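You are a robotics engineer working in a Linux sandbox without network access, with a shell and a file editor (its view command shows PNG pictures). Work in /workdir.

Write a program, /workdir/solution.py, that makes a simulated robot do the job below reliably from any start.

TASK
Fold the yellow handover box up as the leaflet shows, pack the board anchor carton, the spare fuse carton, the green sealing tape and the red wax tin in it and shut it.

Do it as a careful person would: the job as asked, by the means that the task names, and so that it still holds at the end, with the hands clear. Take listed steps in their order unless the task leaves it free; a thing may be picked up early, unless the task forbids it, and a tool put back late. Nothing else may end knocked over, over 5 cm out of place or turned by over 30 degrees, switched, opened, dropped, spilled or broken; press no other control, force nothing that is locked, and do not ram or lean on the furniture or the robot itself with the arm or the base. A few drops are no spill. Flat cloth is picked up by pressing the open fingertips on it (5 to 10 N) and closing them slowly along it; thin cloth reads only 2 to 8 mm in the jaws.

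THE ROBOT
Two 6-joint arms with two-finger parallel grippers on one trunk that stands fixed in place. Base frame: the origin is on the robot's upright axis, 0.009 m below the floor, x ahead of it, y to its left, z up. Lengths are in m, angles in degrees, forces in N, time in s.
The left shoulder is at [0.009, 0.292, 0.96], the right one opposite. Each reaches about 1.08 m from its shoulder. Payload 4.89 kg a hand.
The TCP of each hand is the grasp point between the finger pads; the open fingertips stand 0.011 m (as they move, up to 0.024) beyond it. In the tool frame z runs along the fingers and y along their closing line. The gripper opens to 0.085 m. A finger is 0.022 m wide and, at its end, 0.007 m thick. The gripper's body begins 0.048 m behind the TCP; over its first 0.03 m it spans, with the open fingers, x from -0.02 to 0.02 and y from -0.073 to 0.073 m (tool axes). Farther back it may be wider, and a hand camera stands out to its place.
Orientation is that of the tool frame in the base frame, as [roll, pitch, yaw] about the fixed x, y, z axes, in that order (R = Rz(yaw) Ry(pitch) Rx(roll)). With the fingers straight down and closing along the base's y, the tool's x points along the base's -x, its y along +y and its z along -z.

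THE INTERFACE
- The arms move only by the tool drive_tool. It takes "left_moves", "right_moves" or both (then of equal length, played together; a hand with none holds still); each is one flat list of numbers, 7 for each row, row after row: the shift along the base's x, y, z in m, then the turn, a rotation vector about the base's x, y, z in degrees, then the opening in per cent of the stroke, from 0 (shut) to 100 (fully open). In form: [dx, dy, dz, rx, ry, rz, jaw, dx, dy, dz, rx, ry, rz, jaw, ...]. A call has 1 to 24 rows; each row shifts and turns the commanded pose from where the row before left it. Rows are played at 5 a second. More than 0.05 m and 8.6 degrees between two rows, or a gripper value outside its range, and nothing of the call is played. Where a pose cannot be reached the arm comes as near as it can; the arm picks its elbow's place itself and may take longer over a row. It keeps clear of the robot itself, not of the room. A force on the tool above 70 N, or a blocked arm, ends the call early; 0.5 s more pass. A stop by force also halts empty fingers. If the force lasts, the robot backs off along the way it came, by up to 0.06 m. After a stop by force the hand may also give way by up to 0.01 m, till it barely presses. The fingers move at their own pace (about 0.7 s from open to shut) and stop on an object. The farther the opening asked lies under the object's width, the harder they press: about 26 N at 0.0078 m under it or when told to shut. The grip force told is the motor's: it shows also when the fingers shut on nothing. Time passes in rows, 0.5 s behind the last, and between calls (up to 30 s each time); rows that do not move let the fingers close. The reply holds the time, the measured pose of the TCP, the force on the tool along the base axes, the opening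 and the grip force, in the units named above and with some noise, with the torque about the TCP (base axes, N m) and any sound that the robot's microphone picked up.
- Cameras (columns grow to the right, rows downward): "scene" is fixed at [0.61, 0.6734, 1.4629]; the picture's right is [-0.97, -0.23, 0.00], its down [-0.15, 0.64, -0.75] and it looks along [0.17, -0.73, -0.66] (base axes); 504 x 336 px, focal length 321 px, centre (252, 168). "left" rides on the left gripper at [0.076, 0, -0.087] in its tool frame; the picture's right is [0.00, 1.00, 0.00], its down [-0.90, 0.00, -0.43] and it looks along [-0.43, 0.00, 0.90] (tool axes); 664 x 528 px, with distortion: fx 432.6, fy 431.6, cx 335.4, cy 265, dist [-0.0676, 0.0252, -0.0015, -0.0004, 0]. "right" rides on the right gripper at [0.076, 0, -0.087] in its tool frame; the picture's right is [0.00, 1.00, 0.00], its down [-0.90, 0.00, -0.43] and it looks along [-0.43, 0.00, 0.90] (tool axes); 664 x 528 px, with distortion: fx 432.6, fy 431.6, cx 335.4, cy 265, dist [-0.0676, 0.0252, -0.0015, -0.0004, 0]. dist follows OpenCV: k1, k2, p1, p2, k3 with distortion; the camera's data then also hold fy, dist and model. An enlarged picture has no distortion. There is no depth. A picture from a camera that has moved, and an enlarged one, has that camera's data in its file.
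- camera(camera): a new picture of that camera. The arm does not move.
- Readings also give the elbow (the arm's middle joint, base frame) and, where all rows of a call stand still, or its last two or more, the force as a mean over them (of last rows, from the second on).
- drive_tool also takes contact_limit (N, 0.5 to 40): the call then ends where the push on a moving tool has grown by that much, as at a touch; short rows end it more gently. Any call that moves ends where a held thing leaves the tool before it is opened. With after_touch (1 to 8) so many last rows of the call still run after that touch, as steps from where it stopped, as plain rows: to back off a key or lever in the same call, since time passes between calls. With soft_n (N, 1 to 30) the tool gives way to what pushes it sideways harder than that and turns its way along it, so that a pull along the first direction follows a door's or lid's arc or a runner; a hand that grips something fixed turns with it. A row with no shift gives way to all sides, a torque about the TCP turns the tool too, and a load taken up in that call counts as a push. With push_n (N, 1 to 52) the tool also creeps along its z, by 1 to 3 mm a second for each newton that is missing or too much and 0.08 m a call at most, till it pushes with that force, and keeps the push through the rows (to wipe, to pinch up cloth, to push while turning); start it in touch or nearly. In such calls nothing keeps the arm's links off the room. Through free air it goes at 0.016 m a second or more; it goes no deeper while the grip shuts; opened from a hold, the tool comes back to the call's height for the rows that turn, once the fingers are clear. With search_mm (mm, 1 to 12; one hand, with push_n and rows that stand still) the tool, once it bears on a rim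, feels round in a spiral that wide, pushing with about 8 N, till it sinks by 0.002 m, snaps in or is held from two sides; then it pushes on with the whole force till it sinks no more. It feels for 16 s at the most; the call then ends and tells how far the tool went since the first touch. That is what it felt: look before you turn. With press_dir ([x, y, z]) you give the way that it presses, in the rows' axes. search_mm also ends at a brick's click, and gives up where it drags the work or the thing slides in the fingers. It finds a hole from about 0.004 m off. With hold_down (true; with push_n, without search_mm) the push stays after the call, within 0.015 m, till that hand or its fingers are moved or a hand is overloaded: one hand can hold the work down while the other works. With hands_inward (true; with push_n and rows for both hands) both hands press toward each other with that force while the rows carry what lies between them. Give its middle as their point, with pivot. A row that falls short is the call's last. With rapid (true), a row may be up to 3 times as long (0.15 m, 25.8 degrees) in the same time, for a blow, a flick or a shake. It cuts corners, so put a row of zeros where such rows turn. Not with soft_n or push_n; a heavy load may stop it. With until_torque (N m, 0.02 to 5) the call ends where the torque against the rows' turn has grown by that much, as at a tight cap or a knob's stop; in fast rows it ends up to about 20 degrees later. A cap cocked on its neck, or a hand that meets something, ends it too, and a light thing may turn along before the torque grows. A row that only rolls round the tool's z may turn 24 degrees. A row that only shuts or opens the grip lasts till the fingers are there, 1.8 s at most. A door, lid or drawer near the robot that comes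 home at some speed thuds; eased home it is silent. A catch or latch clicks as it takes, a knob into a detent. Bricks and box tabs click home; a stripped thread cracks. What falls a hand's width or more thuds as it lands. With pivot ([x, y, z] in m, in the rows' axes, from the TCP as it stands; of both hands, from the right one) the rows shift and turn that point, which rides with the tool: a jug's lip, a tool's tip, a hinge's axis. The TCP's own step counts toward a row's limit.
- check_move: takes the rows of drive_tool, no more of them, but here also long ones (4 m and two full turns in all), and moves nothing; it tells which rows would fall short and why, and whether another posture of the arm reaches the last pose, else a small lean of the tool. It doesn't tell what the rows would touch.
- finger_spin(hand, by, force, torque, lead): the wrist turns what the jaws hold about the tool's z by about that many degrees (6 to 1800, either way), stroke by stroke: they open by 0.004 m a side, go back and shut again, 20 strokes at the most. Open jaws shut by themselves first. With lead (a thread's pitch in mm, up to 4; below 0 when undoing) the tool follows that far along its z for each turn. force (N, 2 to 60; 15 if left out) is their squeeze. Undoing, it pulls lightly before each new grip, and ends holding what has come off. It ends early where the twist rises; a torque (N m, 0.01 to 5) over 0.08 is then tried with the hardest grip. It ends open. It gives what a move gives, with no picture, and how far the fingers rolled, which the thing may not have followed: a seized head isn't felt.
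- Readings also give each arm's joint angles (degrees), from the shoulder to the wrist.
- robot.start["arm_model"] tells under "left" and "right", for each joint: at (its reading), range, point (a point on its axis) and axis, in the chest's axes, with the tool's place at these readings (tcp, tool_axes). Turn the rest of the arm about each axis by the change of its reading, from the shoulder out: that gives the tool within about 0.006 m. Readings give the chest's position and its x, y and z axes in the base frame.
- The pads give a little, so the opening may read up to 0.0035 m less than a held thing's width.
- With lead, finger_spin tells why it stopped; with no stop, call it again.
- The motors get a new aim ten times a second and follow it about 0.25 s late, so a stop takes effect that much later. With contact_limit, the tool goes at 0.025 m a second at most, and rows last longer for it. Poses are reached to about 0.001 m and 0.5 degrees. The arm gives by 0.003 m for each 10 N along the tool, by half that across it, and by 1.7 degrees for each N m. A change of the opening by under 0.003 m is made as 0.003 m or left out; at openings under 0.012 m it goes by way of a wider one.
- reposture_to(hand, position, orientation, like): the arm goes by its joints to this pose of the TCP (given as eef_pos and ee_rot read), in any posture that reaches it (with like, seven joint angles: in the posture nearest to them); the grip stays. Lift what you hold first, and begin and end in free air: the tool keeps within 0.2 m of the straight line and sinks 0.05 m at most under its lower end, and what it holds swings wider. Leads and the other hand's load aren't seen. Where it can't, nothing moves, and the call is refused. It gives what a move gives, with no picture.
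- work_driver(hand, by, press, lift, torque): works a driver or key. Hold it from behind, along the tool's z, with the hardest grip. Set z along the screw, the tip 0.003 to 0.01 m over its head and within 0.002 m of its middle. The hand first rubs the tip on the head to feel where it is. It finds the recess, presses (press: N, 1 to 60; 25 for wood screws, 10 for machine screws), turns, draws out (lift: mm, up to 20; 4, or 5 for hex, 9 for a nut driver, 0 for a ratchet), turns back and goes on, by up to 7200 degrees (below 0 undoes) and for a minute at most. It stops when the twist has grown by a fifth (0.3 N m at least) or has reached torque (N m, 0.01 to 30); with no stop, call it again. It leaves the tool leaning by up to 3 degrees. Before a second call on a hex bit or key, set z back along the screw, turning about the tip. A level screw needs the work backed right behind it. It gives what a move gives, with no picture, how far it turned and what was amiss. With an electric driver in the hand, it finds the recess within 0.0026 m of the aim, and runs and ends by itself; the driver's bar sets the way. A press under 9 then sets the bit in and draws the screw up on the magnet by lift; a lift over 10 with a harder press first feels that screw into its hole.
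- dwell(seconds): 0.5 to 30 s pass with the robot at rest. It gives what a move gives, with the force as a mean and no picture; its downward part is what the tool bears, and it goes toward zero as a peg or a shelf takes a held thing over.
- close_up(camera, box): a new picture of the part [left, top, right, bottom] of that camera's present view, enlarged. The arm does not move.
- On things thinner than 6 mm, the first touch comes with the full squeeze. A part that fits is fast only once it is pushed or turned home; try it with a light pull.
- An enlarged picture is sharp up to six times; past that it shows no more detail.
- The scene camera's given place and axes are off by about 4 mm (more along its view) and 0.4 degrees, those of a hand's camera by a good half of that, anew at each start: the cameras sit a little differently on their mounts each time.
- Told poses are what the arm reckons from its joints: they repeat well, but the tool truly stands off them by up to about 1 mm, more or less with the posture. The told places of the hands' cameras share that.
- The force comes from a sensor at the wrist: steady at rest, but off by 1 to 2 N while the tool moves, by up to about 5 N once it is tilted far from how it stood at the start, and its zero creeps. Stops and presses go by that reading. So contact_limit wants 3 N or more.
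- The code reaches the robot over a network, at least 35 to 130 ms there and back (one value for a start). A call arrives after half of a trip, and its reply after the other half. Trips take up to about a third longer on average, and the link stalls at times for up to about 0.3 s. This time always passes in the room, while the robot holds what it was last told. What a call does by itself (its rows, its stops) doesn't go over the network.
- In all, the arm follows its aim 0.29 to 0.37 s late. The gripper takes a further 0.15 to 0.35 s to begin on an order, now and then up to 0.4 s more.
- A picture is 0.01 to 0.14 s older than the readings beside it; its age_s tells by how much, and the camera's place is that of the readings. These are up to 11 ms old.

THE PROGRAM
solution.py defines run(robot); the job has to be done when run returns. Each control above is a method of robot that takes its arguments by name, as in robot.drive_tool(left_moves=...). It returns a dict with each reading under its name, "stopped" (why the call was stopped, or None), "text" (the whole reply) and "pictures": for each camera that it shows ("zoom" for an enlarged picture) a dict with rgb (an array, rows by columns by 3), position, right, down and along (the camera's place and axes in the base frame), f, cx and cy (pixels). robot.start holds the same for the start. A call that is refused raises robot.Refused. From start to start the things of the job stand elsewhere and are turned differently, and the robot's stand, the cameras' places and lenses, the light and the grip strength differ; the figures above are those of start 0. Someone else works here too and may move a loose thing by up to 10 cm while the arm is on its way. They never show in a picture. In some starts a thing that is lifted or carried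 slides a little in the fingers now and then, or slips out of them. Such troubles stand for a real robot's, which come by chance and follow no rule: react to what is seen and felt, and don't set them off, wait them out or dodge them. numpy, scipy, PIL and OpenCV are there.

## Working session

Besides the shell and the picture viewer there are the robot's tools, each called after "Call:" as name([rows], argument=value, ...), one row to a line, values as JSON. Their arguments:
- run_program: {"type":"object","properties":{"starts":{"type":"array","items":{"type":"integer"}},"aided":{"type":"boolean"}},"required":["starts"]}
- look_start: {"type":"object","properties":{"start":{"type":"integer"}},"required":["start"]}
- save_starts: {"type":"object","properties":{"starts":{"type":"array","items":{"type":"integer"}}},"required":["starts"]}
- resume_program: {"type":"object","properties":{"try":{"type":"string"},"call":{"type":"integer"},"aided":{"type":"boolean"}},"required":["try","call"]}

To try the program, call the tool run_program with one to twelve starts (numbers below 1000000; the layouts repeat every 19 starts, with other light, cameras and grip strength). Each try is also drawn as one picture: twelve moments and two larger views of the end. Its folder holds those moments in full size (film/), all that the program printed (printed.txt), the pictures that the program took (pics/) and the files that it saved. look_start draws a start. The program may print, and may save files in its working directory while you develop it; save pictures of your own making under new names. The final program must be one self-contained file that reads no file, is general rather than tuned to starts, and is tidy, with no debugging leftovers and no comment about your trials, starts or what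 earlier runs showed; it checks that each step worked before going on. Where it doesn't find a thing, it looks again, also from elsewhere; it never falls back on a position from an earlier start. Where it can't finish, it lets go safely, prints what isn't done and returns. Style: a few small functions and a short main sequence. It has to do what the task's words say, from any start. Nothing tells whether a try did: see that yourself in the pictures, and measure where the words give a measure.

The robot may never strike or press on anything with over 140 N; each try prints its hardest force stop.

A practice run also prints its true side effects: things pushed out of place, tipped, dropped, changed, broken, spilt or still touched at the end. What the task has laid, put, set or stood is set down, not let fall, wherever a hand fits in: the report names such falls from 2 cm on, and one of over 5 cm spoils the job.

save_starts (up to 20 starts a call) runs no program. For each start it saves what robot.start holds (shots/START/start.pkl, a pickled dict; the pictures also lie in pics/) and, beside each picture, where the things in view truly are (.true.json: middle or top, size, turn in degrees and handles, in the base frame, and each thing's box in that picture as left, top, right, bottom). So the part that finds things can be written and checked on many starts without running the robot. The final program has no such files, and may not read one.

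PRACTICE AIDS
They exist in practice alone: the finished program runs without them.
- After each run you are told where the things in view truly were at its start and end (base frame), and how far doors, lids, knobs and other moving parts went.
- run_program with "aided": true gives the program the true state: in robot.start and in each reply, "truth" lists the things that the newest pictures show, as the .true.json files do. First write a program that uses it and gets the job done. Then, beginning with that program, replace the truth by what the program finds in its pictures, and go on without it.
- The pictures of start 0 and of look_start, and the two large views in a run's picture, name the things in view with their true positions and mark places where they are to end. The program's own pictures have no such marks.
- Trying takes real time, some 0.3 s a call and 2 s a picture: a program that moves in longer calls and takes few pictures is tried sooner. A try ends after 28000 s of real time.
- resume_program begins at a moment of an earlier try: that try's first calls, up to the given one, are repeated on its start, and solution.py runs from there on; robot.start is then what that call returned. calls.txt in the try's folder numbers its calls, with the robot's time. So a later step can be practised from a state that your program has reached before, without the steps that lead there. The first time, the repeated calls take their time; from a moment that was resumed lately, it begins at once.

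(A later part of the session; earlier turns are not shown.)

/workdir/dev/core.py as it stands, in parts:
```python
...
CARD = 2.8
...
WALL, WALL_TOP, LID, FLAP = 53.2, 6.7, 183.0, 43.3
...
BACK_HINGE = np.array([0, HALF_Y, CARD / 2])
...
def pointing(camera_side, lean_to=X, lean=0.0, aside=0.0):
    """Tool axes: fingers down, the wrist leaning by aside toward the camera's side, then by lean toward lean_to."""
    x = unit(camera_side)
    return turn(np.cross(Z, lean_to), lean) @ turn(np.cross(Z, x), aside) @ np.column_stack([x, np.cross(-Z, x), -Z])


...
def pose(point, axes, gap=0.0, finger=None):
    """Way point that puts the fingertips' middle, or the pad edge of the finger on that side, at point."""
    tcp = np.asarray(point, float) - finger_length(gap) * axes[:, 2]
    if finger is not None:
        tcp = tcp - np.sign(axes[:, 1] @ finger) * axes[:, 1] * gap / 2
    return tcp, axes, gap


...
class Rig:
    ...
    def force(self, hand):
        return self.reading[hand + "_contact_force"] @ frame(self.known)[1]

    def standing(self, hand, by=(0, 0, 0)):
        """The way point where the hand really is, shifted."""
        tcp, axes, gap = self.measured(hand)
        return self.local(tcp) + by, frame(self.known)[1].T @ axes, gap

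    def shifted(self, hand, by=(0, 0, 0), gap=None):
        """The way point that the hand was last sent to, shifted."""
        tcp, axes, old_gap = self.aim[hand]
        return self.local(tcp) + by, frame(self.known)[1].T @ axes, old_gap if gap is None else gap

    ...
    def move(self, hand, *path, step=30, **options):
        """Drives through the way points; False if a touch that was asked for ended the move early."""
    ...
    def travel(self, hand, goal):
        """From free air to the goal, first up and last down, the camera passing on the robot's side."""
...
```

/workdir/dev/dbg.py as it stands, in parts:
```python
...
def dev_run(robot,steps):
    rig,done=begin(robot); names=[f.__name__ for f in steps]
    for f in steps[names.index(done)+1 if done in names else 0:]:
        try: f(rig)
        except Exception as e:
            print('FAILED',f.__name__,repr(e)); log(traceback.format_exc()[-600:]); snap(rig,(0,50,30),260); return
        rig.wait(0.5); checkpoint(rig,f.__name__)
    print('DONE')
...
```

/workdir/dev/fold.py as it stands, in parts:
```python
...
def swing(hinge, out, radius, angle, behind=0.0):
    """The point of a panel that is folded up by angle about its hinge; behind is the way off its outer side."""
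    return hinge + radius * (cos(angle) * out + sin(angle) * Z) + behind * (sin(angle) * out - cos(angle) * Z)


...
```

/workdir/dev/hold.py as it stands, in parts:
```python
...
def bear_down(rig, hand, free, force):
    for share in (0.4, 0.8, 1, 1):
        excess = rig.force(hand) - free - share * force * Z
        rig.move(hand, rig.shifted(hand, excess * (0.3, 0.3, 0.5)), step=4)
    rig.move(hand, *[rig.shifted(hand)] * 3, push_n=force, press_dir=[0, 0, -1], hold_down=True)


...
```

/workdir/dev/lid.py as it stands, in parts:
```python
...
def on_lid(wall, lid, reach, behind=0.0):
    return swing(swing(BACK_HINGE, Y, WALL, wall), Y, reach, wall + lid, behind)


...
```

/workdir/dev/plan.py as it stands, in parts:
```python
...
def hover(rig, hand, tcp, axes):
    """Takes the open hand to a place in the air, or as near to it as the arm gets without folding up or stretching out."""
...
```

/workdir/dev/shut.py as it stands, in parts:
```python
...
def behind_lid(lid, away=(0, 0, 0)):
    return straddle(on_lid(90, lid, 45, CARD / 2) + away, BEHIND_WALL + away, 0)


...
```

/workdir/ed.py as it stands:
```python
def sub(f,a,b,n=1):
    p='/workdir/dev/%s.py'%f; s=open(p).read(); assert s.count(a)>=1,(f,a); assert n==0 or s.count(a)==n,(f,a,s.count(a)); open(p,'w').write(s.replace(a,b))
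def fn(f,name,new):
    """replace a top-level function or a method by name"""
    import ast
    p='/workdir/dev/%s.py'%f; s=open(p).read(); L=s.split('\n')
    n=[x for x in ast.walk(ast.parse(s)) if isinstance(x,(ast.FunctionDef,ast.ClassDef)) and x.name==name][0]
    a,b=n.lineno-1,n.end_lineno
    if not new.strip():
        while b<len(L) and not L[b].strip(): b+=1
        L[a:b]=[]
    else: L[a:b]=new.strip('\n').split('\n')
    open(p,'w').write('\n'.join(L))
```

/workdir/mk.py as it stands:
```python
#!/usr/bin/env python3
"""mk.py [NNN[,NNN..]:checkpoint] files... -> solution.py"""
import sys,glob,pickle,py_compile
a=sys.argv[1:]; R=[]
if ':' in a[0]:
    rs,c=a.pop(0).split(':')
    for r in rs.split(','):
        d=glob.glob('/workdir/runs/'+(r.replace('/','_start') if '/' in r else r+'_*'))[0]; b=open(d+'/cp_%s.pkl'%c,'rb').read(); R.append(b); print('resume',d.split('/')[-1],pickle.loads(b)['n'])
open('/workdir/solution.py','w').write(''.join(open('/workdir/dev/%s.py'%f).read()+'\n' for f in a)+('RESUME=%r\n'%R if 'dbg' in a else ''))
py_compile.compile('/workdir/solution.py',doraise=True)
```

```bash
cd /workdir && python3 - <<'E'
from ed import *
fn('shut','bring_lid_over','''
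def bring_lid_over(rig):
    """With the box held, pushes the back wall upright at its crease, so that the lid's wings pass over the ears."""
    def at_crease(wall, gap=0, away=(0, 0, 0)):
        return pose(on_lid(wall, 45, 7, CARD / 2) + away, axes, gap, Y)

    _, axes, wide = behind_lid(50)
    rig.travel("right", pose((0, -91, 72), pointing(-X, -Y, 35)))
    free = rig.force("right")
    rig.move("right", rig.shifted("right", -15 * Z), step=3)
    bear_down(rig, "right", free, 25)
    hover(rig, "left", (-170, 340, 310), pointing(-X, Y, 20))
    rig.travel("left", at_crease(30, 0, (0, 140, 70)))
    rig.move("left", at_crease(30, 0, (0, 80, 0)))
    rig.move("left", *[at_crease(wall) for wall in np.linspace(30, 86, 5)], step=6)
    rig.move("left", *[at_crease(86, gap) for gap in np.linspace(0, wide, 6)], *[at_crease(86, wide)] * 3)
    rig.move("left", behind_lid(50, (0, 3, 9)), behind_lid(50), step=3)
    rig.move("right", rig.standing("right"), rig.standing("right", (0, -10, 10)), rig.standing("right", (0, -70, 20)))
''')
E
cat > dev/y6.py <<'E'
_blo=bring_lid_over
def bring_lid_over(rig):
    mv=rig.move
    def fine(hand,*path,**o):
        if o.get('step') in (6,3):
            for p in path: mv(hand,p,**o)
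            return True
        return mv(hand,*path,**o)
    rig.move=fine; _blo(rig); del rig.move
def run(robot): dev_run(robot,[pack,shut_lid])
E
./mk.py 064/107,064/112,051/24:pack $(cat parts) dbg y6
```

```text
resume 064_start107 850
resume 064_start112 901
resume 051_start24 664
```

Call:
resume_program(try="064_start107", call=850, aided=true)

```text
start 107: the program ran to its end; ended at 1470 s after 70 calls; force stops 0; side effects: none; picture: runs/065_start107/film.png
truly, at the start (base frame, m): yellow handover box middle [0.778, 0.253, 0.753], turned 24.0 degrees; board anchor carton middle [0.797, -0.259, 0.774], turned -129.0 degrees; yellow handover box inside top [0.777, 0.255, 0.754], turned 24.0 degrees; spare fuse carton middle [0.787, -0.127, 0.773], turned -123.0 degrees; green sealing tape middle [0.728, -0.208, 0.773], turned -126.0 degrees; red wax tin middle [0.856, -0.178, 0.773], turned -126.0 degrees; yellow handover box left back ear middle [0.62, 0.317, 0.753], turned to 0.0 degrees (shut 90.0, open 0.0); yellow handover box back wall middle [0.727, 0.366, 0.753], turned to -0.0 degrees (shut 90.0, open 0.0); yellow handover box left side middle [0.67, 0.205, 0.753], turned to 0.0 degrees (shut 90.0, open 0.0); yellow handover box left lid wing middle [0.579, 0.432, 0.753], turned to 0.0 degrees (shut 90.0, open 0.0); yellow handover box lid middle [0.679, 0.473, 0.753], turned to -0.0 degrees (shut 90.0, open 0.0); yellow handover box right back ear middle [0.835, 0.414, 0.753], turned to 0.0 degrees (shut 90.0, open 0.0); yellow handover box right side middle [0.885, 0.302, 0.753], turned to -0.0 degrees (shut 90.0, open 0.0); yellow handover box left front ear middle [0.72, 0.093, 0.753], turned to -0.0 degrees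 (shut 90.0, open 0.0); yellow handover box front wall middle [0.828, 0.141, 0.753], turned to -0.0 degrees (shut 90.0, open 0.0); yellow handover box right lid wing middle [0.776, 0.521, 0.753], turned to 0.0 degrees (shut 90.0, open 0.0)
truly, at the end (base frame, m): yellow handover box middle [0.767, 0.125, 0.753], turned 18.0 degrees; yellow handover box wall top middle [0.797, 0.037, 0.805], turned to 94.4 degrees (shut 90.0, open 0.0); yellow handover box front wall middle [0.798, 0.033, 0.779], turned to 89.5 degrees (shut 90.0, open 0.0); yellow handover box inner wall middle [0.795, 0.04, 0.779], turned to 86.1 degrees (shut 90.0, open 0.0); spares board middle [0.792, -0.193, 0.757], turned -126.0 degrees; yellow handover box lid flap middle [0.794, 0.044, 0.778], turned to 84.4 degrees (shut 90.0, open 0.0); yellow handover box lid middle [0.765, 0.132, 0.803], turned to 94.0 degrees (shut 90.0, open 0.0); yellow handover box left side middle [0.68, 0.097, 0.779], turned to 89.7 degrees (shut 90.0, open 0.0); yellow handover box left lid wing middle [0.686, 0.103, 0.782], turned to 96.7 degrees (shut 90.0, open 0.0); yellow handover box right lid wing middle [0.847, 0.156, 0.782], turned to 96.3 degrees (shut 90.0, open 0.0); yellow handover box right side middle [0.854, 0.154, 0.779], turned to 89.7 degrees (shut 90.0, open 0.0); yellow handover box left back ear middle [0.679, 0.195, 0.779], turned to 89.5 degrees (shut 90.0, open 0.0); yellow handover box back wall middle [0.737, 0.218, 0.779], turned to 87.7 degrees (shut 90.0, open 0.0)
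truly, parts that move: yellow handover box left back ear turns from 90 (shut) to 0 (open) degrees: 0 at the start, -77.3 to 139.9 on the way, 89.5 at the end; yellow handover box back wall turns from 90 (shut) to 0 (open) degrees: -0 at the start, -1 to 90.3 on the way, 87.7 at the end; yellow handover box left side turns from 90 (shut) to 0 (open) degrees: 0 at the start, 0 to 160.7 on the way, 89.7 at the end; yellow handover box left lid wing turns from 90 (shut) to 0 (open) degrees: 0 at the start, -0.1 to 168 on the way, 96.7 at the end; yellow handover box lid turns from 90 (shut) to 0 (open) degrees: -0 at the start, -0 to 94 on the way, 94 at the end; yellow handover box right back ear turns from 90 (shut) to 0 (open) degrees: 0 at the start, -73.1 to 140.4 on the way, 89.5 at the end; yellow handover box right side turns from 90 (shut) to 0 (open) degrees: -0 at the start, -0 to 159.4 on the way, 89.7 at the end; yellow handover box left front ear turns from 90 (shut) to 0 (open) degrees: -0 at the start, -77.3 to 139.7 on the way, 89.6 at the end
DONE
```

```bash
cd /workdir && cut -c1-150 runs/065_*/log.txt | head -60
```

```text
852 wait FL 0.8,-1.5,0.5 FR 0.4,-0.2,-0.2 fw=90 iw=97 lbe=81 lfe=90 llw=98 ls=89 rbe=81 rfe=90 rs=89 wt=82 
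853 L -220.4,200.2,299.7 g85.1/0 F 0.5,-0.8,0.9 | -0.9,1.5,0.5 y0.7 t0 lf=49 
855 R -69.4,-207.6,229.1 g85.1/0 F -0.7,0.0,0.3 | -0.8,1.4,0.5 y0.6 t0 l=38 
859 FIT 0.97 768.3,121.8,750.8 17.8 err 0.0,-0.6,-0.5 y-0.2 fw=90/90 wt=88/82 iw=92/97 bw=17 l=42/38 lf=44/49 rs=89/89 rlw=97 rbe=81/81 rfe=90/90 ls=8
861 R -0.5,-90.6,72.1 g0.0/31 F -0.5,-0.0,0.7 | -0.1,0.7,0.5 y0.3 t0  
862 R -0.5,-90.9,58.3 g0.0/30 F -0.4,0.7,2.8 | -0.1,0.7,0.5 y0.3 t0  
863 R -0.5,-90.8,57.5 g0.0/29 F -2.4,1.2,10.0 | -0.1,0.7,0.5 y0.3 t0  
864 R -0.5,-90.7,57.0 g0.0/30 F -4.1,-0.3,18.3 | -0.1,0.7,0.5 y0.3 t0  
865 R -0.5,-90.6,57.0 g0.0/30 F -2.6,0.6,25.4 | -0.1,0.7,0.5 y0.3 t0  
866 R -0.5,-90.7,57.0 g0.0/30 F 0.1,2.0,25.0 | -0.1,0.7,0.5 y0.3 t0  
867 R -0.5,-90.6,57.0 g0.0/30 F 0.3,2.0,24.8 | -0.1,0.7,0.5 y0.3 t0  
869 L -169.5,335.3,299.8 g85.1/0 F 1.3,-0.1,-0.2 | -0.1,0.7,0.5 y0.3 t0  
871 L 0.0,285.8,104.1 g0.0/34 F 1.4,0.7,0.4 | -0.1,0.7,0.5 y0.3 t0 rlw=97 
872 L -0.4,225.3,34.2 g0.0/34 F 1.4,0.7,0.2 | -0.1,0.6,0.5 y0.2 t0 bw=20 
873 L 0.6,147.7,35.0 g0.0/34 F 0.5,5.4,3.1 | -0.1,0.6,0.5 y0.2 t0 bw=24 l=72 
874 L 0.7,137.2,46.4 g0.0/34 F 0.4,3.0,2.2 | -0.2,0.3,0.5 y0.2 t0 bw=39 lbe=85 l=70 rbe=85 
875 L 0.8,125.4,54.4 g0.0/34 F 1.3,4.0,3.4 | -0.2,0.3,0.5 y0.2 t0 bw=53 lbe=86 l=64 rbe=86 
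876 L 1.2,111.9,60.2 g0.0/34 F -0.0,3.8,4.2 | 0.1,0.2,0.5 y0.2 t0 bw=68 lbe=88 l=56 rbe=88 
877 L 1.0,97.4,62.0 g0.0/33 F 1.3,2.8,4.4 | 0.1,0.2,0.5 y0.2 t0 bw=82 lbe=89 l=57 rbe=89 
878 L 1.0,80.3,80.3 g52.8/0 F 2.0,2.4,2.7 | 0.1,0.2,0.5 y0.2 t0 bw=83 l=55 
879 L 0.9,84.3,75.2 g53.2/0 F 0.2,1.9,3.2 | 0.1,0.2,0.5 y0.2 t0 bw=82 
880 L 1.2,81.6,65.8 g54.3/1 F 2.1,2.2,3.1 | 0.1,0.2,0.5 y0.2 t0 bw=88 
881 R -1.4,-161.0,77.2 g0.0/30 F -0.7,0.3,0.4 | 0.1,0.2,0.5 y0.2 t0  
883 R 0.5,-110.9,165.0 g0.0/30 F -1.1,0.8,1.2 | 0.5,-0.1,0.5 y0.4 t0  
884 L 1.8,77.6,60.5 g52.8/0 F 1.4,0.7,3.1 | 0.6,-0.4,0.5 y0.3 t0 bw=90 lbe=90 l=66 rbe=90 
885 R -0.1,-93.4,129.1 g0.0/30 F -0.9,0.4,0.6 | 0.7,-0.4,0.5 y0.2 t0  
886 R -0.0,-73.6,108.3 g0.0/30 F -1.4,-5.2,3.2 | 0.7,-0.4,0.5 y0.2 t0 bw=85 lbe=89 l=72 lf=100 rbe=89 
887 R 0.5,-81.4,67.8 g0.0/30 F -0.1,-4.5,2.1 | 0.6,1.8,0.5 y0.2 t0 bw=87 l=83 lf=103 wax@-40,42,13 t0 fuse@30,43,13 t0 
888 L 2.0,76.3,57.3 g51.1/1 F 2.7,2.0,6.5 | -0.1,3.7,0.5 y0.2 t0 lf=96 anchor@-31,-24,14 t0 sealing@39,-24,13 t0 
889 R -0.2,-128.6,102.7 g0.0/30 F -1.2,0.5,0.8 | -0.1,3.7,0.5 y0.2 t0 llw=97 lf=92 rlw=96 
890 L 2.1,74.8,52.7 g48.8/1 F 1.5,0.7,7.4 | -0.1,3.7,0.5 y0.2 t0 bw=88 lbe=90 l=92 lf=88 rbe=90 
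891 wait FL 2.0,0.8,6.6 FR -1.1,0.6,1.3 l=93 lf=87 
892 L 2.2,194.1,147.9 g47.1/0 F 1.3,-0.8,0.6 | -0.1,3.7,0.5 y0.2 t0 lbe=90 l=93 lf=86 rbe=90 
894 L -220.1,200.2,299.8 g85.1/0 F 0.8,-1.2,0.6 | -0.1,3.7,0.5 y0.2 t0  
896 R -69.7,-207.2,229.2 g84.7/0 F -0.3,-0.1,-0.2 | -0.1,3.7,0.5 y0.2 t0  
900 FIT 0.98 767.7,124.9,750.8 17.9 err 0.4,-0.6,-0.5 y-0.1 fw=90/90 wt=90/82 iw=90/97 bw=90/88 l=91/93 lf=90/86 rs=90/89 rlw=90/96 rbe=90/90 rfe=90/9
902 R 0.3,-87.7,75.0 g0.0/34 F 0.1,0.3,-0.5 | -0.4,0.6,0.5 y0.1 t0  
903 R 0.5,-87.8,57.8 g0.0/34 F 0.0,-0.3,-0.1 | -0.4,0.6,0.5 y0.1 t0  
904 R 0.4,-87.8,56.1 g0.0/32 F -2.1,-0.5,9.4 | -0.4,0.6,0.5 y0.1 t0  
905 R 0.3,-87.6,54.9 g0.0/32 F -3.6,0.0,24.4 | -0.4,0.6,0.5 y0.1 t0 iw=89 lf=84 wt=92 
906 R 0.4,-87.3,54.8 g0.0/32 F -4.8,-0.2,34.5 | -0.4,0.6,0.5 y0.1 t0 iw=88 wt=93 
907 R 0.4,-87.3,54.8 g0.0/32 F -1.3,1.3,35.5 | -0.4,0.6,0.5 y0.1 t0  
908 R 0.4,-87.4,54.7 g0.0/31 F -2.3,0.8,39.1 | -0.4,0.6,0.5 y0.1 t0 iw=87 wt=94 
909 wait FL 1.0,-1.5,1.0 FR -1.9,0.7,38.8 iw=86 wt=94 
910 R 0.3,-87.4,55.8 g0.0/34 F 0.2,0.0,-0.6 | -0.4,0.6,0.5 y0.1 t0  
911 R -12.8,-82.5,164.8 g0.0/34 F -0.1,0.7,-0.7 | -0.4,0.6,0.5 y0.1 t0  
913 L -220.6,200.3,300.7 g85.1/0 F 0.9,-1.2,1.1 | -0.4,0.6,0.5 y0.1 t0  
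915 R -70.4,-207.1,229.7 g84.7/0 F -0.7,-0.2,0.4 | -0.4,0.6,0.5 y0.1 t0  
919 FIT 0.99 767.8,125.1,750.8 17.9 err 0.7,-0.4,-0.5 y-0.1 fw=90/90 wt=90/94 iw=90/86 bw=90/88 l=92/94 lf=90/84 rs=90/89 rlw=90/96 rbe=90/90 rfe=90/9
== checkpoint shut_lid 920 t=1470
DONE
```

```bash
cd /workdir && python3 - <<'E'
from ed import *
fn('shut','bring_lid_over','''
def bring_lid_over(rig):
    """With the box held, pushes the back wall upright at its crease, so that the lid's wings pass over the ears."""
    def at(angle, away=(0, 0, 0)):
        return pose(swing(BACK_HINGE, Y, WALL + 11, angle) + away, behind_lid(50)[1])

    rig.travel("right", pose((0, -91, 72), pointing(-X, -Y, 35)))
    free = rig.force("right")
    rig.move("right", rig.shifted("right", -15 * Z), step=3)
    bear_down(rig, "right", free, 25)
    hover(rig, "left", (-170, 340, 310), pointing(-X, Y, 20))
    rig.travel("left", at(16, (0, 130, 85)))
    rig.move("left", at(16, (0, 60, 0)))
    rig.move("left", *[at(angle) for angle in np.linspace(16, 94, 8)], step=6)
    rig.move("left", *[behind_lid(50, (0, 3, 9))] * 4, behind_lid(50), step=3)
    rig.move("right", rig.standing("right"), rig.standing("right", (0, -10, 10)), rig.standing("right", (0, -70, 20)))
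''')
E
./mk.py 064/107,064/112,051/24:pack $(cat parts) dbg y6
```

```text
resume 064_start107 850
resume 064_start112 901
resume 051_start24 664
```

Call:
resume_program(try="064_start107", call=850, aided=true)

```text
start 107: the program ran to its end; ended at 1474 s after 75 calls; force stops 0; side effects: none; picture: runs/066_start107/film.png
truly, at the start (base frame, m): yellow handover box middle [0.778, 0.253, 0.753], turned 24.0 degrees; board anchor carton middle [0.797, -0.259, 0.774], turned -129.0 degrees; yellow handover box inside top [0.777, 0.255, 0.754], turned 24.0 degrees; spare fuse carton middle [0.787, -0.127, 0.773], turned -123.0 degrees; green sealing tape middle [0.728, -0.208, 0.773], turned -126.0 degrees; red wax tin middle [0.856, -0.178, 0.773], turned -126.0 degrees; yellow handover box left back ear middle [0.62, 0.317, 0.753], turned to 0.0 degrees (shut 90.0, open 0.0); yellow handover box back wall middle [0.727, 0.366, 0.753], turned to -0.0 degrees (shut 90.0, open 0.0); yellow handover box left side middle [0.67, 0.205, 0.753], turned to 0.0 degrees (shut 90.0, open 0.0); yellow handover box left lid wing middle [0.579, 0.432, 0.753], turned to 0.0 degrees (shut 90.0, open 0.0); yellow handover box lid middle [0.679, 0.473, 0.753], turned to -0.0 degrees (shut 90.0, open 0.0); yellow handover box right back ear middle [0.835, 0.414, 0.753], turned to 0.0 degrees (shut 90.0, open 0.0); yellow handover box right side middle [0.885, 0.302, 0.753], turned to -0.0 degrees (shut 90.0, open 0.0); yellow handover box left front ear middle [0.72, 0.093, 0.753], turned to -0.0 degrees (shut 90.0, open 0.0); yellow handover box front wall middle [0.828, 0.141, 0.753], turned to -0.0 degrees (shut 90.0, open 0.0); yellow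 handover box right lid wing middle [0.776, 0.521, 0.753], turned to 0.0 degrees (shut 90.0, open 0.0)
truly, at the end (base frame, m): yellow handover box wall top middle [0.796, 0.038, 0.805], turned to 94.2 degrees (shut 90.0, open 0.0); yellow handover box front wall middle [0.797, 0.035, 0.779], turned to 89.5 degrees (shut 90.0, open 0.0); yellow handover box inner wall middle [0.795, 0.041, 0.779], turned to 86.3 degrees (shut 90.0, open 0.0); spares board middle [0.792, -0.193, 0.757], turned -126.0 degrees; yellow handover box lid flap middle [0.794, 0.045, 0.777], turned to 84.1 degrees (shut 90.0, open 0.0); yellow handover box lid middle [0.765, 0.133, 0.802], turned to 94.3 degrees (shut 90.0, open 0.0); yellow handover box left side middle [0.68, 0.098, 0.779], turned to 89.7 degrees (shut 90.0, open 0.0); yellow handover box left lid wing middle [0.685, 0.104, 0.782], turned to 96.7 degrees (shut 90.0, open 0.0); yellow handover box right lid wing middle [0.846, 0.157, 0.781], turned to 96.3 degrees (shut 90.0, open 0.0); yellow handover box right side middle [0.854, 0.155, 0.779], turned to 89.7 degrees (shut 90.0, open 0.0); yellow handover box left back ear middle [0.679, 0.196, 0.779], turned to 89.5 degrees (shut 90.0, open 0.0); yellow handover box back wall middle [0.736, 0.219, 0.779], turned to 87.8 degrees (shut 90.0, open 0.0)
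truly, parts that move: yellow handover box left back ear turns from 90 (shut) to 0 (open) degrees: 0 at the start, 0 to 90 on the way, 89.5 at the end; yellow handover box back wall turns from 90 (shut) to 0 (open) degrees: -0 at the start, -0 to 90.2 on the way, 87.8 at the end; yellow handover box left side turns from 90 (shut) to 0 (open) degrees: 0 at the start, 0 to 89.7 on the way, 89.7 at the end; yellow handover box left lid wing turns from 90 (shut) to 0 (open) degrees: 0 at the start, 0 to 97.6 on the way, 96.7 at the end; yellow handover box lid turns from 90 (shut) to 0 (open) degrees: -0 at the start, -0 to 94.3 on the way, 94.3 at the end; yellow handover box right back ear turns from 90 (shut) to 0 (open) degrees: 0 at the start, 0 to 90.1 on the way, 89.5 at the end; yellow handover box right side turns from 90 (shut) to 0 (open) degrees: -0 at the start, -0 to 89.7 on the way, 89.7 at the end; yellow handover box left front ear turns from 90 (shut) to 0 (open) degrees: -0 at the start, -0 to 89.8 on the way, 89.6 at the end
DONE
```

```bash
cd /workdir && cut -c1-150 runs/066_*/log.txt | sed -n 12,42p
```

```text
867 R 0.3,-91.1,56.5 g0.0/31 F 0.5,1.6,25.5 | -0.3,0.6,0.5 y0.3 t0  
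869 L -169.5,336.1,298.6 g85.1/0 F 1.9,-0.7,0.2 | -0.3,0.6,0.5 y0.3 t0  
871 L -0.3,287.0,103.3 g0.0/34 F 1.3,1.2,0.7 | -0.3,0.6,0.5 y0.3 t0  
872 L -0.7,216.9,18.5 g0.0/34 F 1.3,0.4,0.4 | -0.3,0.6,0.5 y0.3 t0  
873 L -0.7,157.7,18.4 g0.0/34 F 1.1,1.7,0.4 | -0.3,0.6,0.5 y0.2 t0 bw=23 l=48 
874 L -0.7,152.9,30.1 g0.0/33 F 1.8,1.6,-0.7 | -0.3,0.6,1.1 y0.2 t0 bw=25 lbe=81 l=51 
875 L -0.8,146.0,41.1 g0.0/34 F 0.8,1.0,-0.6 | -0.4,0.2,1.8 y0.2 t1 bw=33 lbe=84 l=53 rbe=84 wax@-41,40,15 t1 fuse@30,41,15 t1 
876 L -0.3,137.6,49.8 g0.0/34 F 1.2,1.1,-0.5 | -0.4,0.2,0.5 y0.2 t0 bw=45 lbe=86 l=50 rbe=86 wax@-41,40,13 t0 fuse@30,41,13 t0 
877 L -0.6,127.8,57.0 g0.0/34 F 1.4,0.9,-0.5 | -0.4,0.2,0.5 y0.2 t0 bw=54 lbe=87 rbe=87 
878 L -0.2,115.9,62.0 g0.0/34 F 1.3,0.8,0.4 | -0.4,0.2,0.5 y0.2 t0 bw=65 lbe=88 rbe=88 
879 L -0.7,104.0,65.1 g0.0/33 F 2.2,2.2,0.2 | -0.4,0.2,0.5 y0.2 t0 bw=74 lbe=88 l=54 rbe=88 
880 L -0.5,91.1,65.2 g0.0/34 F 0.0,1.8,1.5 | -0.4,0.2,0.5 y0.2 t0 bw=85 lbe=89 l=56 rbe=89 
881 L 0.0,83.4,74.8 g53.2/0 F 1.4,2.5,2.4 | -0.4,0.2,0.5 y0.2 t0 bw=83 
882 L 0.1,83.3,74.9 g52.8/0 F 1.4,2.5,2.6 | -0.4,0.2,0.5 y0.2 t0  
883 L 0.1,83.3,74.9 g52.8/0 F 1.5,2.4,2.5 | -0.4,0.2,0.5 y0.2 t0  
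884 L 0.1,83.3,74.9 g52.8/0 F 1.6,2.3,2.5 | -0.4,0.2,0.5 y0.2 t0  
885 L 0.0,80.7,65.9 g54.0/1 F 1.8,2.6,2.3 | -0.4,0.2,0.5 y0.2 t0 bw=88 
886 R 0.5,-161.7,77.2 g0.0/30 F -0.7,0.8,0.4 | -0.1,0.1,0.5 y0.2 t0 bw=88 
888 R 0.2,-111.6,164.8 g0.0/30 F -1.2,0.7,0.7 | -0.3,0.3,0.5 y0.5 t0  
889 L -0.0,76.7,60.6 g52.4/0 F 1.0,0.6,3.4 | -0.6,-0.4,0.5 y0.3 t0 bw=90 l=66 
890 R -0.5,-93.8,128.7 g0.0/31 F -1.0,0.9,1.1 | -0.3,-0.5,0.5 y0.2 t0  
891 R -0.5,-74.4,109.1 g0.0/30 F -1.5,-6.2,3.6 | -0.3,-0.5,0.5 y0.2 t0 bw=85 l=72 lf=97 
892 R -0.3,-81.9,68.2 g0.0/30 F -2.5,-4.9,2.3 | -0.2,4.0,0.5 y0.2 t0 bw=87 l=84 lf=92 rlw=96 wax@-41,43,13 t0 fuse@29,44,13 t0 anchor@-31,-24,14 t0 se
893 L 0.6,75.1,57.1 g50.3/1 F 2.4,2.8,6.1 | 0.1,5.0,0.5 y0.2 t0  
894 R -0.8,-130.2,102.6 g0.0/30 F -1.0,0.8,0.5 | 0.1,5.0,0.5 y0.2 t0 llw=97 
895 L 0.5,74.4,52.2 g48.1/0 F 1.9,0.4,6.3 | 0.1,5.0,0.5 y0.2 t0 bw=88 lbe=90 l=93 lf=87 rbe=90 
896 wait FL 1.8,0.7,6.2 FR -1.3,0.8,0.9  
897 L 0.7,193.0,148.0 g46.4/0 F 0.9,-1.1,0.0 | 0.1,5.0,0.5 y0.2 t0 l=94 lf=86 
899 L -220.5,200.3,299.9 g85.1/0 F 1.1,-1.5,0.8 | 0.1,5.0,0.5 y0.3 t0 rs=90 
901 R -69.9,-207.0,229.8 g85.1/0 F -0.4,0.2,0.3 | 0.2,5.0,0.5 y0.2 t0  
905 FIT 0.97 767.2,126.5,750.8 17.9 err 0.1,-0.2,-0.5 y-0.1 fw=90/90 wt=90/82 iw=90/97 bw=90/88 l=91/94 lf=90/86 rs=90/90 rlw=90/96 rbe=90/90 rfe=90 l
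```

```bash
cd /workdir && python3 - <<'E'
from ed import *
sub('shut','WALL + 11, angle','WALL + 9 + angle / 10, angle')
sub('shut','np.linspace(16, 94, 8)','np.linspace(16, 98, 8)')
E
./mk.py 064/107,064/112,051/24:pack $(cat parts) dbg y6
```

```text
resume 064_start107 850
resume 064_start112 901
resume 051_start24 664
```

Call:
resume_program(try="064_start107", call=850, aided=true)

```text
start 107: the program ran to its end; ended at 1475 s after 75 calls; force stops 0; side effects: none; picture: runs/067_start107/film.png
truly, at the start (base frame, m): yellow handover box middle [0.778, 0.253, 0.753], turned 24.0 degrees; board anchor carton middle [0.797, -0.259, 0.774], turned -129.0 degrees; yellow handover box inside top [0.777, 0.255, 0.754], turned 24.0 degrees; spare fuse carton middle [0.787, -0.127, 0.773], turned -123.0 degrees; green sealing tape middle [0.728, -0.208, 0.773], turned -126.0 degrees; red wax tin middle [0.856, -0.178, 0.773], turned -126.0 degrees; yellow handover box left back ear middle [0.62, 0.317, 0.753], turned to 0.0 degrees (shut 90.0, open 0.0); yellow handover box back wall middle [0.727, 0.366, 0.753], turned to -0.0 degrees (shut 90.0, open 0.0); yellow handover box left side middle [0.67, 0.205, 0.753], turned to 0.0 degrees (shut 90.0, open 0.0); yellow handover box left lid wing middle [0.579, 0.432, 0.753], turned to 0.0 degrees (shut 90.0, open 0.0); yellow handover box lid middle [0.679, 0.473, 0.753], turned to -0.0 degrees (shut 90.0, open 0.0); yellow handover box right back ear middle [0.835, 0.414, 0.753], turned to 0.0 degrees (shut 90.0, open 0.0); yellow handover box right side middle [0.885, 0.302, 0.753], turned to -0.0 degrees (shut 90.0, open 0.0); yellow handover box left front ear middle [0.72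, 0.093, 0.753], turned to -0.0 degrees (shut 90.0, open 0.0); yellow handover box front wall middle [0.828, 0.141, 0.753], turned to -0.0 degrees (shut 90.0, open 0.0); yellow handover box right lid wing middle [0.776, 0.521, 0.753], turned to 0.0 degrees (shut 90.0, open 0.0)
truly, at the end (base frame, m): yellow handover box middle [0.767, 0.126, 0.753], turned 18.0 degrees; yellow handover box wall top middle [0.797, 0.037, 0.805], turned to 94.4 degrees (shut 90.0, open 0.0); yellow handover box front wall middle [0.798, 0.034, 0.779], turned to 89.5 degrees (shut 90.0, open 0.0); yellow handover box inner wall middle [0.796, 0.04, 0.779], turned to 86.1 degrees (shut 90.0, open 0.0); spares board middle [0.792, -0.193, 0.757], turned -126.0 degrees; yellow handover box lid flap middle [0.794, 0.045, 0.778], turned to 84.3 degrees (shut 90.0, open 0.0); yellow handover box lid middle [0.765, 0.133, 0.803], turned to 94.0 degrees (shut 90.0, open 0.0); yellow handover box left side middle [0.68, 0.097, 0.779], turned to 89.7 degrees (shut 90.0, open 0.0); yellow handover box left lid wing middle [0.686, 0.104, 0.782], turned to 96.7 degrees (shut 90.0, open 0.0); yellow handover box right lid wing middle [0.847, 0.157, 0.782], turned to 96.3 degrees (shut 90.0, open 0.0); yellow handover box right side middle [0.854, 0.155, 0.779], turned to 89.7 degrees (shut 90.0, open 0.0); yellow handover box left back ear middle [0.679, 0.195, 0.779], turned to 89.5 degrees (shut 90.0, open 0.0); yellow handover box back wall middle [0.737, 0.219, 0.779], turned to 87.8 degrees (shut 90.0, open 0.0)
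truly, parts that move: yellow handover box left back ear turns from 90 (shut) to 0 (open) degrees: 0 at the start, 0 to 90.1 on the way, 89.5 at the end; yellow handover box back wall turns from 90 (shut) to 0 (open) degrees: -0 at the start, -0 to 88.3 on the way, 87.8 at the end; yellow handover box left side turns from 90 (shut) to 0 (open) degrees: 0 at the start, 0 to 89.7 on the way, 89.7 at the end; yellow handover box left lid wing turns from 90 (shut) to 0 (open) degrees: 0 at the start, 0 to 97.6 on the way, 96.7 at the end; yellow handover box lid turns from 90 (shut) to 0 (open) degrees: -0 at the start, -0 to 94 on the way, 94 at the end; yellow handover box right back ear turns from 90 (shut) to 0 (open) degrees: 0 at the start, 0 to 90.1 on the way, 89.6 at the end; yellow handover box right side turns from 90 (shut) to 0 (open) degrees: -0 at the start, -0 to 89.7 on the way, 89.7 at the end; yellow handover box left front ear turns from 90 (shut) to 0 (open) degrees: -0 at the start, -0 to 90 on the way, 89.6 at the end
DONE
```

```bash
cd /workdir && cut -c1-150 runs/067_*/log.txt | sed -n 14,40p
```

```text
871 L -0.1,288.3,102.8 g0.0/34 F 1.4,-0.2,1.0 | -0.1,0.8,0.5 y0.3 t0  
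872 L -0.3,218.0,18.3 g0.0/34 F 1.7,0.7,0.3 | -0.1,0.8,0.5 y0.3 t0  
873 L -0.1,158.3,18.4 g0.0/34 F 1.9,1.2,0.8 | -0.1,0.7,0.5 y0.2 t0 bw=23 l=49 
874 L -0.6,154.6,30.9 g0.0/33 F 1.2,1.5,-0.9 | -0.1,0.7,0.5 y0.2 t0 bw=24 lbe=81 l=51 
875 L 0.1,148.3,42.2 g0.0/34 F 1.4,2.4,-1.2 | -0.1,0.7,2.8 y0.2 t1 bw=28 lbe=82 l=58 rbe=82 wax@-41,40,17 t1 fuse@30,41,17 t1 
876 L 0.3,139.2,52.9 g0.0/33 F 0.8,1.3,-0.1 | -0.1,0.7,0.5 y0.2 t0 bw=43 lbe=85 l=51 rbe=85 wax@-41,40,13 t0 fuse@30,41,13 t0 
877 L 0.1,128.4,61.3 g0.0/33 F 1.7,1.6,-0.3 | -0.1,0.7,0.5 y0.2 t0 bw=53 lbe=86 rbe=86 
878 L -0.2,115.7,68.0 g0.0/34 F 0.6,1.3,0.5 | -0.1,0.7,0.5 y0.2 t0 bw=63 lbe=87 l=52 rbe=87 
879 L 0.3,102.2,71.2 g0.0/33 F 1.6,2.1,0.5 | -0.1,0.7,0.5 y0.2 t0 bw=71 l=55 
880 L 0.4,87.3,72.5 g0.0/34 F 1.0,1.6,0.8 | -0.1,0.7,0.5 y0.2 t0 bw=81 lbe=89 l=57 rbe=89 
881 L 0.3,84.6,74.7 g52.8/0 F 1.9,2.2,2.9 | -0.1,0.7,0.5 y0.2 t0  
882 L 0.3,84.6,74.7 g52.8/0 F 1.9,2.3,2.8 | -0.1,0.7,0.5 y0.2 t0  
883 L 0.3,84.6,74.7 g52.8/0 F 1.8,2.4,2.8 | -0.1,0.7,0.5 y0.2 t0  
884 L 0.2,84.6,74.7 g52.8/0 F 1.9,2.2,2.9 | -0.1,0.7,0.5 y0.2 t0  
885 L 0.5,81.7,65.5 g53.6/0 F 2.2,1.1,3.2 | -0.1,0.7,0.5 y0.2 t0 bw=86 l=58 
886 R -0.0,-161.3,76.8 g0.0/30 F -0.9,0.3,0.7 | -0.1,0.7,0.5 y0.2 t0 l=59 
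888 R 0.0,-111.8,164.8 g0.0/30 F -1.0,0.5,0.9 | -0.1,0.7,0.5 y0.3 t0  
889 L 0.6,78.2,60.5 g52.4/0 F 1.6,0.4,3.4 | -0.1,0.7,0.5 y0.3 t0 bw=88 l=69 
890 R -0.1,-94.1,128.8 g0.0/30 F -1.0,0.4,1.0 | -0.2,0.4,0.5 y0.2 t0  
891 R -0.1,-74.5,108.7 g0.0/30 F -2.2,-5.4,3.3 | -0.1,0.7,0.5 y0.2 t0 bw=85 l=72 lf=94 
892 R 0.3,-82.1,68.3 g0.0/31 F -0.7,-4.0,1.8 | 0.6,4.0,0.5 y0.2 t0 bw=87 l=83 lf=92 rlw=96 wax@-41,43,13 t0 fuse@30,44,13 t0 anchor@-30,-25,14 t0 seal
893 L 1.0,76.9,57.2 g50.3/1 F 0.7,2.7,6.2 | 0.4,4.4,0.5 y0.2 t0  
894 R -0.6,-130.1,102.4 g0.0/30 F -0.9,0.9,0.7 | 0.4,4.4,0.5 y0.2 t0 llw=97 
895 L 0.9,75.6,52.4 g48.8/0 F 1.8,0.6,7.1 | 0.4,4.4,0.5 y0.2 t0 bw=88 lbe=90 l=93 lf=87 rbe=90 
896 wait FL 1.8,0.8,6.5 FR -1.0,1.2,1.2  
897 L 0.3,194.7,148.3 g47.1/0 F 1.1,-1.0,0.0 | 0.4,4.4,0.5 y0.2 t0 l=94 lf=86 
899 L -219.5,199.8,300.0 g85.1/0 F 1.2,-1.3,0.8 | 0.1,4.4,0.5 y0.7 t0 rs=90 
```

```bash
cd /workdir && python3 - <<'E'
from ed import *
sub('shut','WALL + 9 + angle / 10, angle','WALL + 9, angle')
sub('shut','np.linspace(16, 98, 8)','np.linspace(16, 93, 8)')
E
./mk.py 064/107,064/112,051/24,049/5:pack $(cat parts) dbg y6
```

```text
resume 064_start107 850
resume 064_start112 901
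resume 051_start24 664
resume 049_start5 617
```

Call:
resume_program(try="051_start24", call=664, aided=true)

```text
start 24: the program ran to its end; ended at 1356 s after 75 calls; force stops 0; side effects: none; picture: runs/068_start24/film.png
truly, at the start (base frame, m): yellow handover box middle [0.765, 0.382, 0.74], turned 29.0 degrees; board anchor carton middle [0.862, -0.098, 0.761], turned 8.0 degrees; yellow handover box inside top [0.764, 0.384, 0.741], turned 29.0 degrees; spare fuse carton middle [0.78, -0.201, 0.76], turned 14.0 degrees; green sealing tape middle [0.878, -0.183, 0.76], turned 11.0 degrees; red wax tin middle [0.764, -0.116, 0.76], turned 11.0 degrees; spares board middle [0.821, -0.15, 0.744], turned 11.0 degrees; yellow handover box left side middle [0.662, 0.325, 0.74], turned to 0.0 degrees (shut 90.0, open 0.0); yellow handover box left back ear middle [0.603, 0.432, 0.74], turned to 0.0 degrees (shut 90.0, open 0.0); yellow handover box back wall middle [0.705, 0.49, 0.74], turned to -0.0 degrees (shut 90.0, open 0.0); yellow handover box left front ear middle [0.722, 0.218, 0.74], turned to -0.0 degrees (shut 90.0, open 0.0); yellow handover box left lid wing middle [0.552, 0.544, 0.74], turned to 0.0 degrees (shut 90.0, open 0.0); yellow handover box front wall middle [0.825, 0.275, 0.74], turned to -0.0 degrees (shut 90.0, open 0.0); yellow handover box lid middle [0.648, 0.593, 0.74], turned to 0.0 degrees (shut 90.0, open 0.0); yellow handover box wall top middle [0.84, 0.248, 0.74], turned to -0.0 degrees (shut 90.0, open 0.0); yellow handover box right side middle [0.869, 0.44, 0.74], turned to 0.0 degrees (shut 90.0, open 0.0)
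truly, at the end (base frame, m): yellow handover box wall top middle [0.747, 0.086, 0.793], turned to 94.3 degrees (shut 90.0, open 0.0); yellow handover box front wall middle [0.749, 0.082, 0.767], turned to 89.5 degrees (shut 90.0, open 0.0); yellow handover box inner wall middle [0.746, 0.089, 0.766], turned to 86.2 degrees (shut 90.0, open 0.0); yellow handover box lid flap middle [0.744, 0.093, 0.764], turned to 84.1 degrees (shut 90.0, open 0.0); spares board middle [0.821, -0.15, 0.744], turned 11.0 degrees; yellow handover box lid middle [0.711, 0.179, 0.79], turned to 94.3 degrees (shut 90.0, open 0.0); yellow handover box left side middle [0.628, 0.139, 0.767], turned to 89.8 degrees (shut 90.0, open 0.0); yellow handover box left lid wing middle [0.633, 0.146, 0.769], turned to 96.8 degrees (shut 90.0, open 0.0); yellow handover box right lid wing middle [0.791, 0.208, 0.769], turned to 95.6 degrees (shut 90.0, open 0.0); yellow handover box right side middle [0.798, 0.206, 0.767], turned to 89.8 degrees (shut 90.0, open 0.0); yellow handover box left back ear middle [0.621, 0.237, 0.767], turned to 89.5 degrees (shut 90.0, open 0.0); yellow handover box back wall middle [0.677, 0.263, 0.767], turned to 87.8 degrees (shut 90.0, open 0.0)
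truly, parts that move: yellow handover box left side turns from 90 (shut) to 0 (open) degrees: 0 at the start, 0 to 160.6 on the way, 89.8 at the end; yellow handover box left back ear turns from 90 (shut) to 0 (open) degrees: 0 at the start, -77 to 139.7 on the way, 89.5 at the end; yellow handover box back wall turns from 90 (shut) to 0 (open) degrees: -0 at the start, -0.3 to 90.5 on the way, 87.8 at the end; yellow handover box left front ear turns from 90 (shut) to 0 (open) degrees: -0 at the start, -77.1 to 140.7 on the way, 89.6 at the end; yellow handover box left lid wing turns from 90 (shut) to 0 (open) degrees: 0 at the start, -0.3 to 167.3 on the way, 96.8 at the end; yellow handover box front wall turns from 90 (shut) to 0 (open) degrees: -0 at the start, -0.7 to 90.9 on the way, 89.5 at the end; yellow handover box lid turns from 90 (shut) to 0 (open) degrees: 0 at the start, 0 to 94.3 on the way, 94.3 at the end; yellow handover box wall top turns from 90 (shut) to 0 (open) degrees: -0 at the start, -0.2 to 98.5 on the way, 94.3 at the end
DONE
```

```bash
cd /workdir && cut -c1-150 runs/068_*/log.txt | sed -n 13,40p
```

```text
685 L 0.2,286.7,103.2 g0.0/29 F 2.5,5.4,2.4 | -1.2,-1.3,0.5 y0.3 t0 iw=92 rlw=96 wt=87 
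686 L 0.5,215.7,17.9 g0.0/29 F 2.4,5.6,2.3 | -1.1,-1.1,0.5 y0.3 t0  
687 L -0.3,156.1,18.8 g0.0/30 F 2.5,5.9,1.7 | -1.1,-1.1,0.5 y0.3 t0 bw=23 lbe=82 l=50 
688 L -0.3,151.6,29.0 g0.0/30 F 2.5,6.6,1.4 | -1.1,-1.1,0.8 y0.3 t0 bw=25 l=51 rbe=82 
689 L 0.2,145.5,39.1 g0.0/30 F 2.3,6.2,2.1 | -1.1,-1.1,0.5 y0.3 t0 bw=33 lbe=84 rbe=84 
690 L -0.2,136.6,48.3 g0.0/30 F 2.2,6.2,1.9 | -1.1,-1.1,0.8 y0.3 t0 bw=44 lbe=86 l=48 rbe=86 
691 L 0.3,127.5,55.3 g0.0/30 F 2.6,6.4,1.5 | -1.1,-1.1,0.8 y0.3 t0 bw=54 lbe=87 rbe=87 
692 L -0.3,116.7,60.2 g0.0/29 F 2.1,6.5,1.8 | -1.1,-1.1,0.8 y0.3 t0 bw=64 lbe=88 rbe=88 
693 L -0.2,105.0,62.8 g0.0/29 F 3.3,7.0,2.4 | -1.1,-1.1,0.8 y0.3 t0 bw=74 lbe=88 l=51 rbe=88 
694 L -0.4,93.6,63.7 g0.0/30 F 2.5,7.4,3.9 | -1.1,-1.1,0.5 y0.3 t0 bw=83 l=53 
695 L -0.1,84.6,75.0 g52.8/1 F 3.3,7.6,4.9 | -1.1,-1.1,0.5 y0.3 t0 bw=81 
696 L -0.1,84.5,75.1 g52.8/1 F 3.4,7.5,4.5 | -1.1,-1.1,0.5 y0.3 t0  
697 L -0.1,84.5,75.1 g52.8/0 F 3.2,7.8,4.8 | -1.1,-1.1,0.5 y0.3 t0  
698 L -0.1,84.5,75.1 g52.8/0 F 3.3,7.6,4.7 | -1.1,-1.1,0.5 y0.3 t0  
699 L 0.0,81.2,66.3 g53.9/0 F 3.9,7.0,4.3 | -1.1,-1.1,0.5 y0.3 t0 bw=87 lbe=89 rbe=89 
700 R -0.1,-160.8,78.5 g0.0/31 F 0.4,0.3,1.6 | -1.0,-2.5,0.5 y0.3 t0 l=54 
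702 R 0.0,-111.3,164.6 g0.0/31 F 0.2,-0.1,2.1 | -1.0,-2.5,0.5 y0.5 t0 ls=89 
703 L 0.2,77.0,59.8 g49.5/0 F 1.6,5.2,2.1 | -1.0,-3.4,0.5 y0.2 t0 bw=90 l=64 wax@-45,42,14 t0 fuse@26,42,13 t0 anchor@-37,-28,14 t0 sealing@40,-26,13 
704 R -0.3,-93.8,128.2 g0.0/30 F 0.5,-0.4,2.7 | -1.1,-3.6,0.5 y0.3 t0 bw=89 l=65 
705 R 0.6,-75.0,108.4 g0.0/31 F -0.4,-5.6,4.3 | -0.6,-1.6,0.8 y0.3 t0 bw=85 l=71 lf=101 wax@-45,45,14 t0 fuse@26,44,13 t0 anchor@-36,-26,14 t0 sealing
706 R -0.4,-81.6,67.3 g0.0/31 F 0.0,-5.8,3.8 | -1.4,0.1,0.5 y0.3 t0 bw=87 l=83 lf=108 wax@-46,47,14 t0 
707 L 0.4,76.6,55.7 g49.3/6 F -0.4,10.2,2.6 | -1.4,0.1,0.8 y0.3 t0 lf=107 
708 R -0.7,-128.9,102.5 g0.0/31 F 0.3,0.7,2.2 | -1.1,-1.1,0.5 y-0.7 t0 bw=88 l=81 lf=94 
709 L 0.6,74.1,50.3 g47.5/0 F 0.3,2.0,1.6 | -1.2,-2.1,0.5 y0.3 t0 l=94 lf=86 wax@-45,45,14 t0 
710 wait FL 0.5,2.0,1.5 FR 0.3,0.5,2.4  
711 L 1.3,194.7,148.5 g47.5/0 F 0.9,1.5,0.5 | -1.2,-2.1,0.5 y-0.7 t0  
713 L -215.8,198.8,300.7 g85.1/0 F 0.5,0.8,0.1 | -1.1,-2.0,0.5 y-0.7 t0 rs=90 
715 R -69.9,-206.7,229.8 g85.1/0 F 0.6,-0.0,1.4 | -1.1,-2.6,0.5 y-0.7 t0  
```

```bash
cd /workdir && ./mk.py $(cat parts) main && cp solution.py old/solution_069.py && wc -l solution.py
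```

```text
1223 solution.py
```

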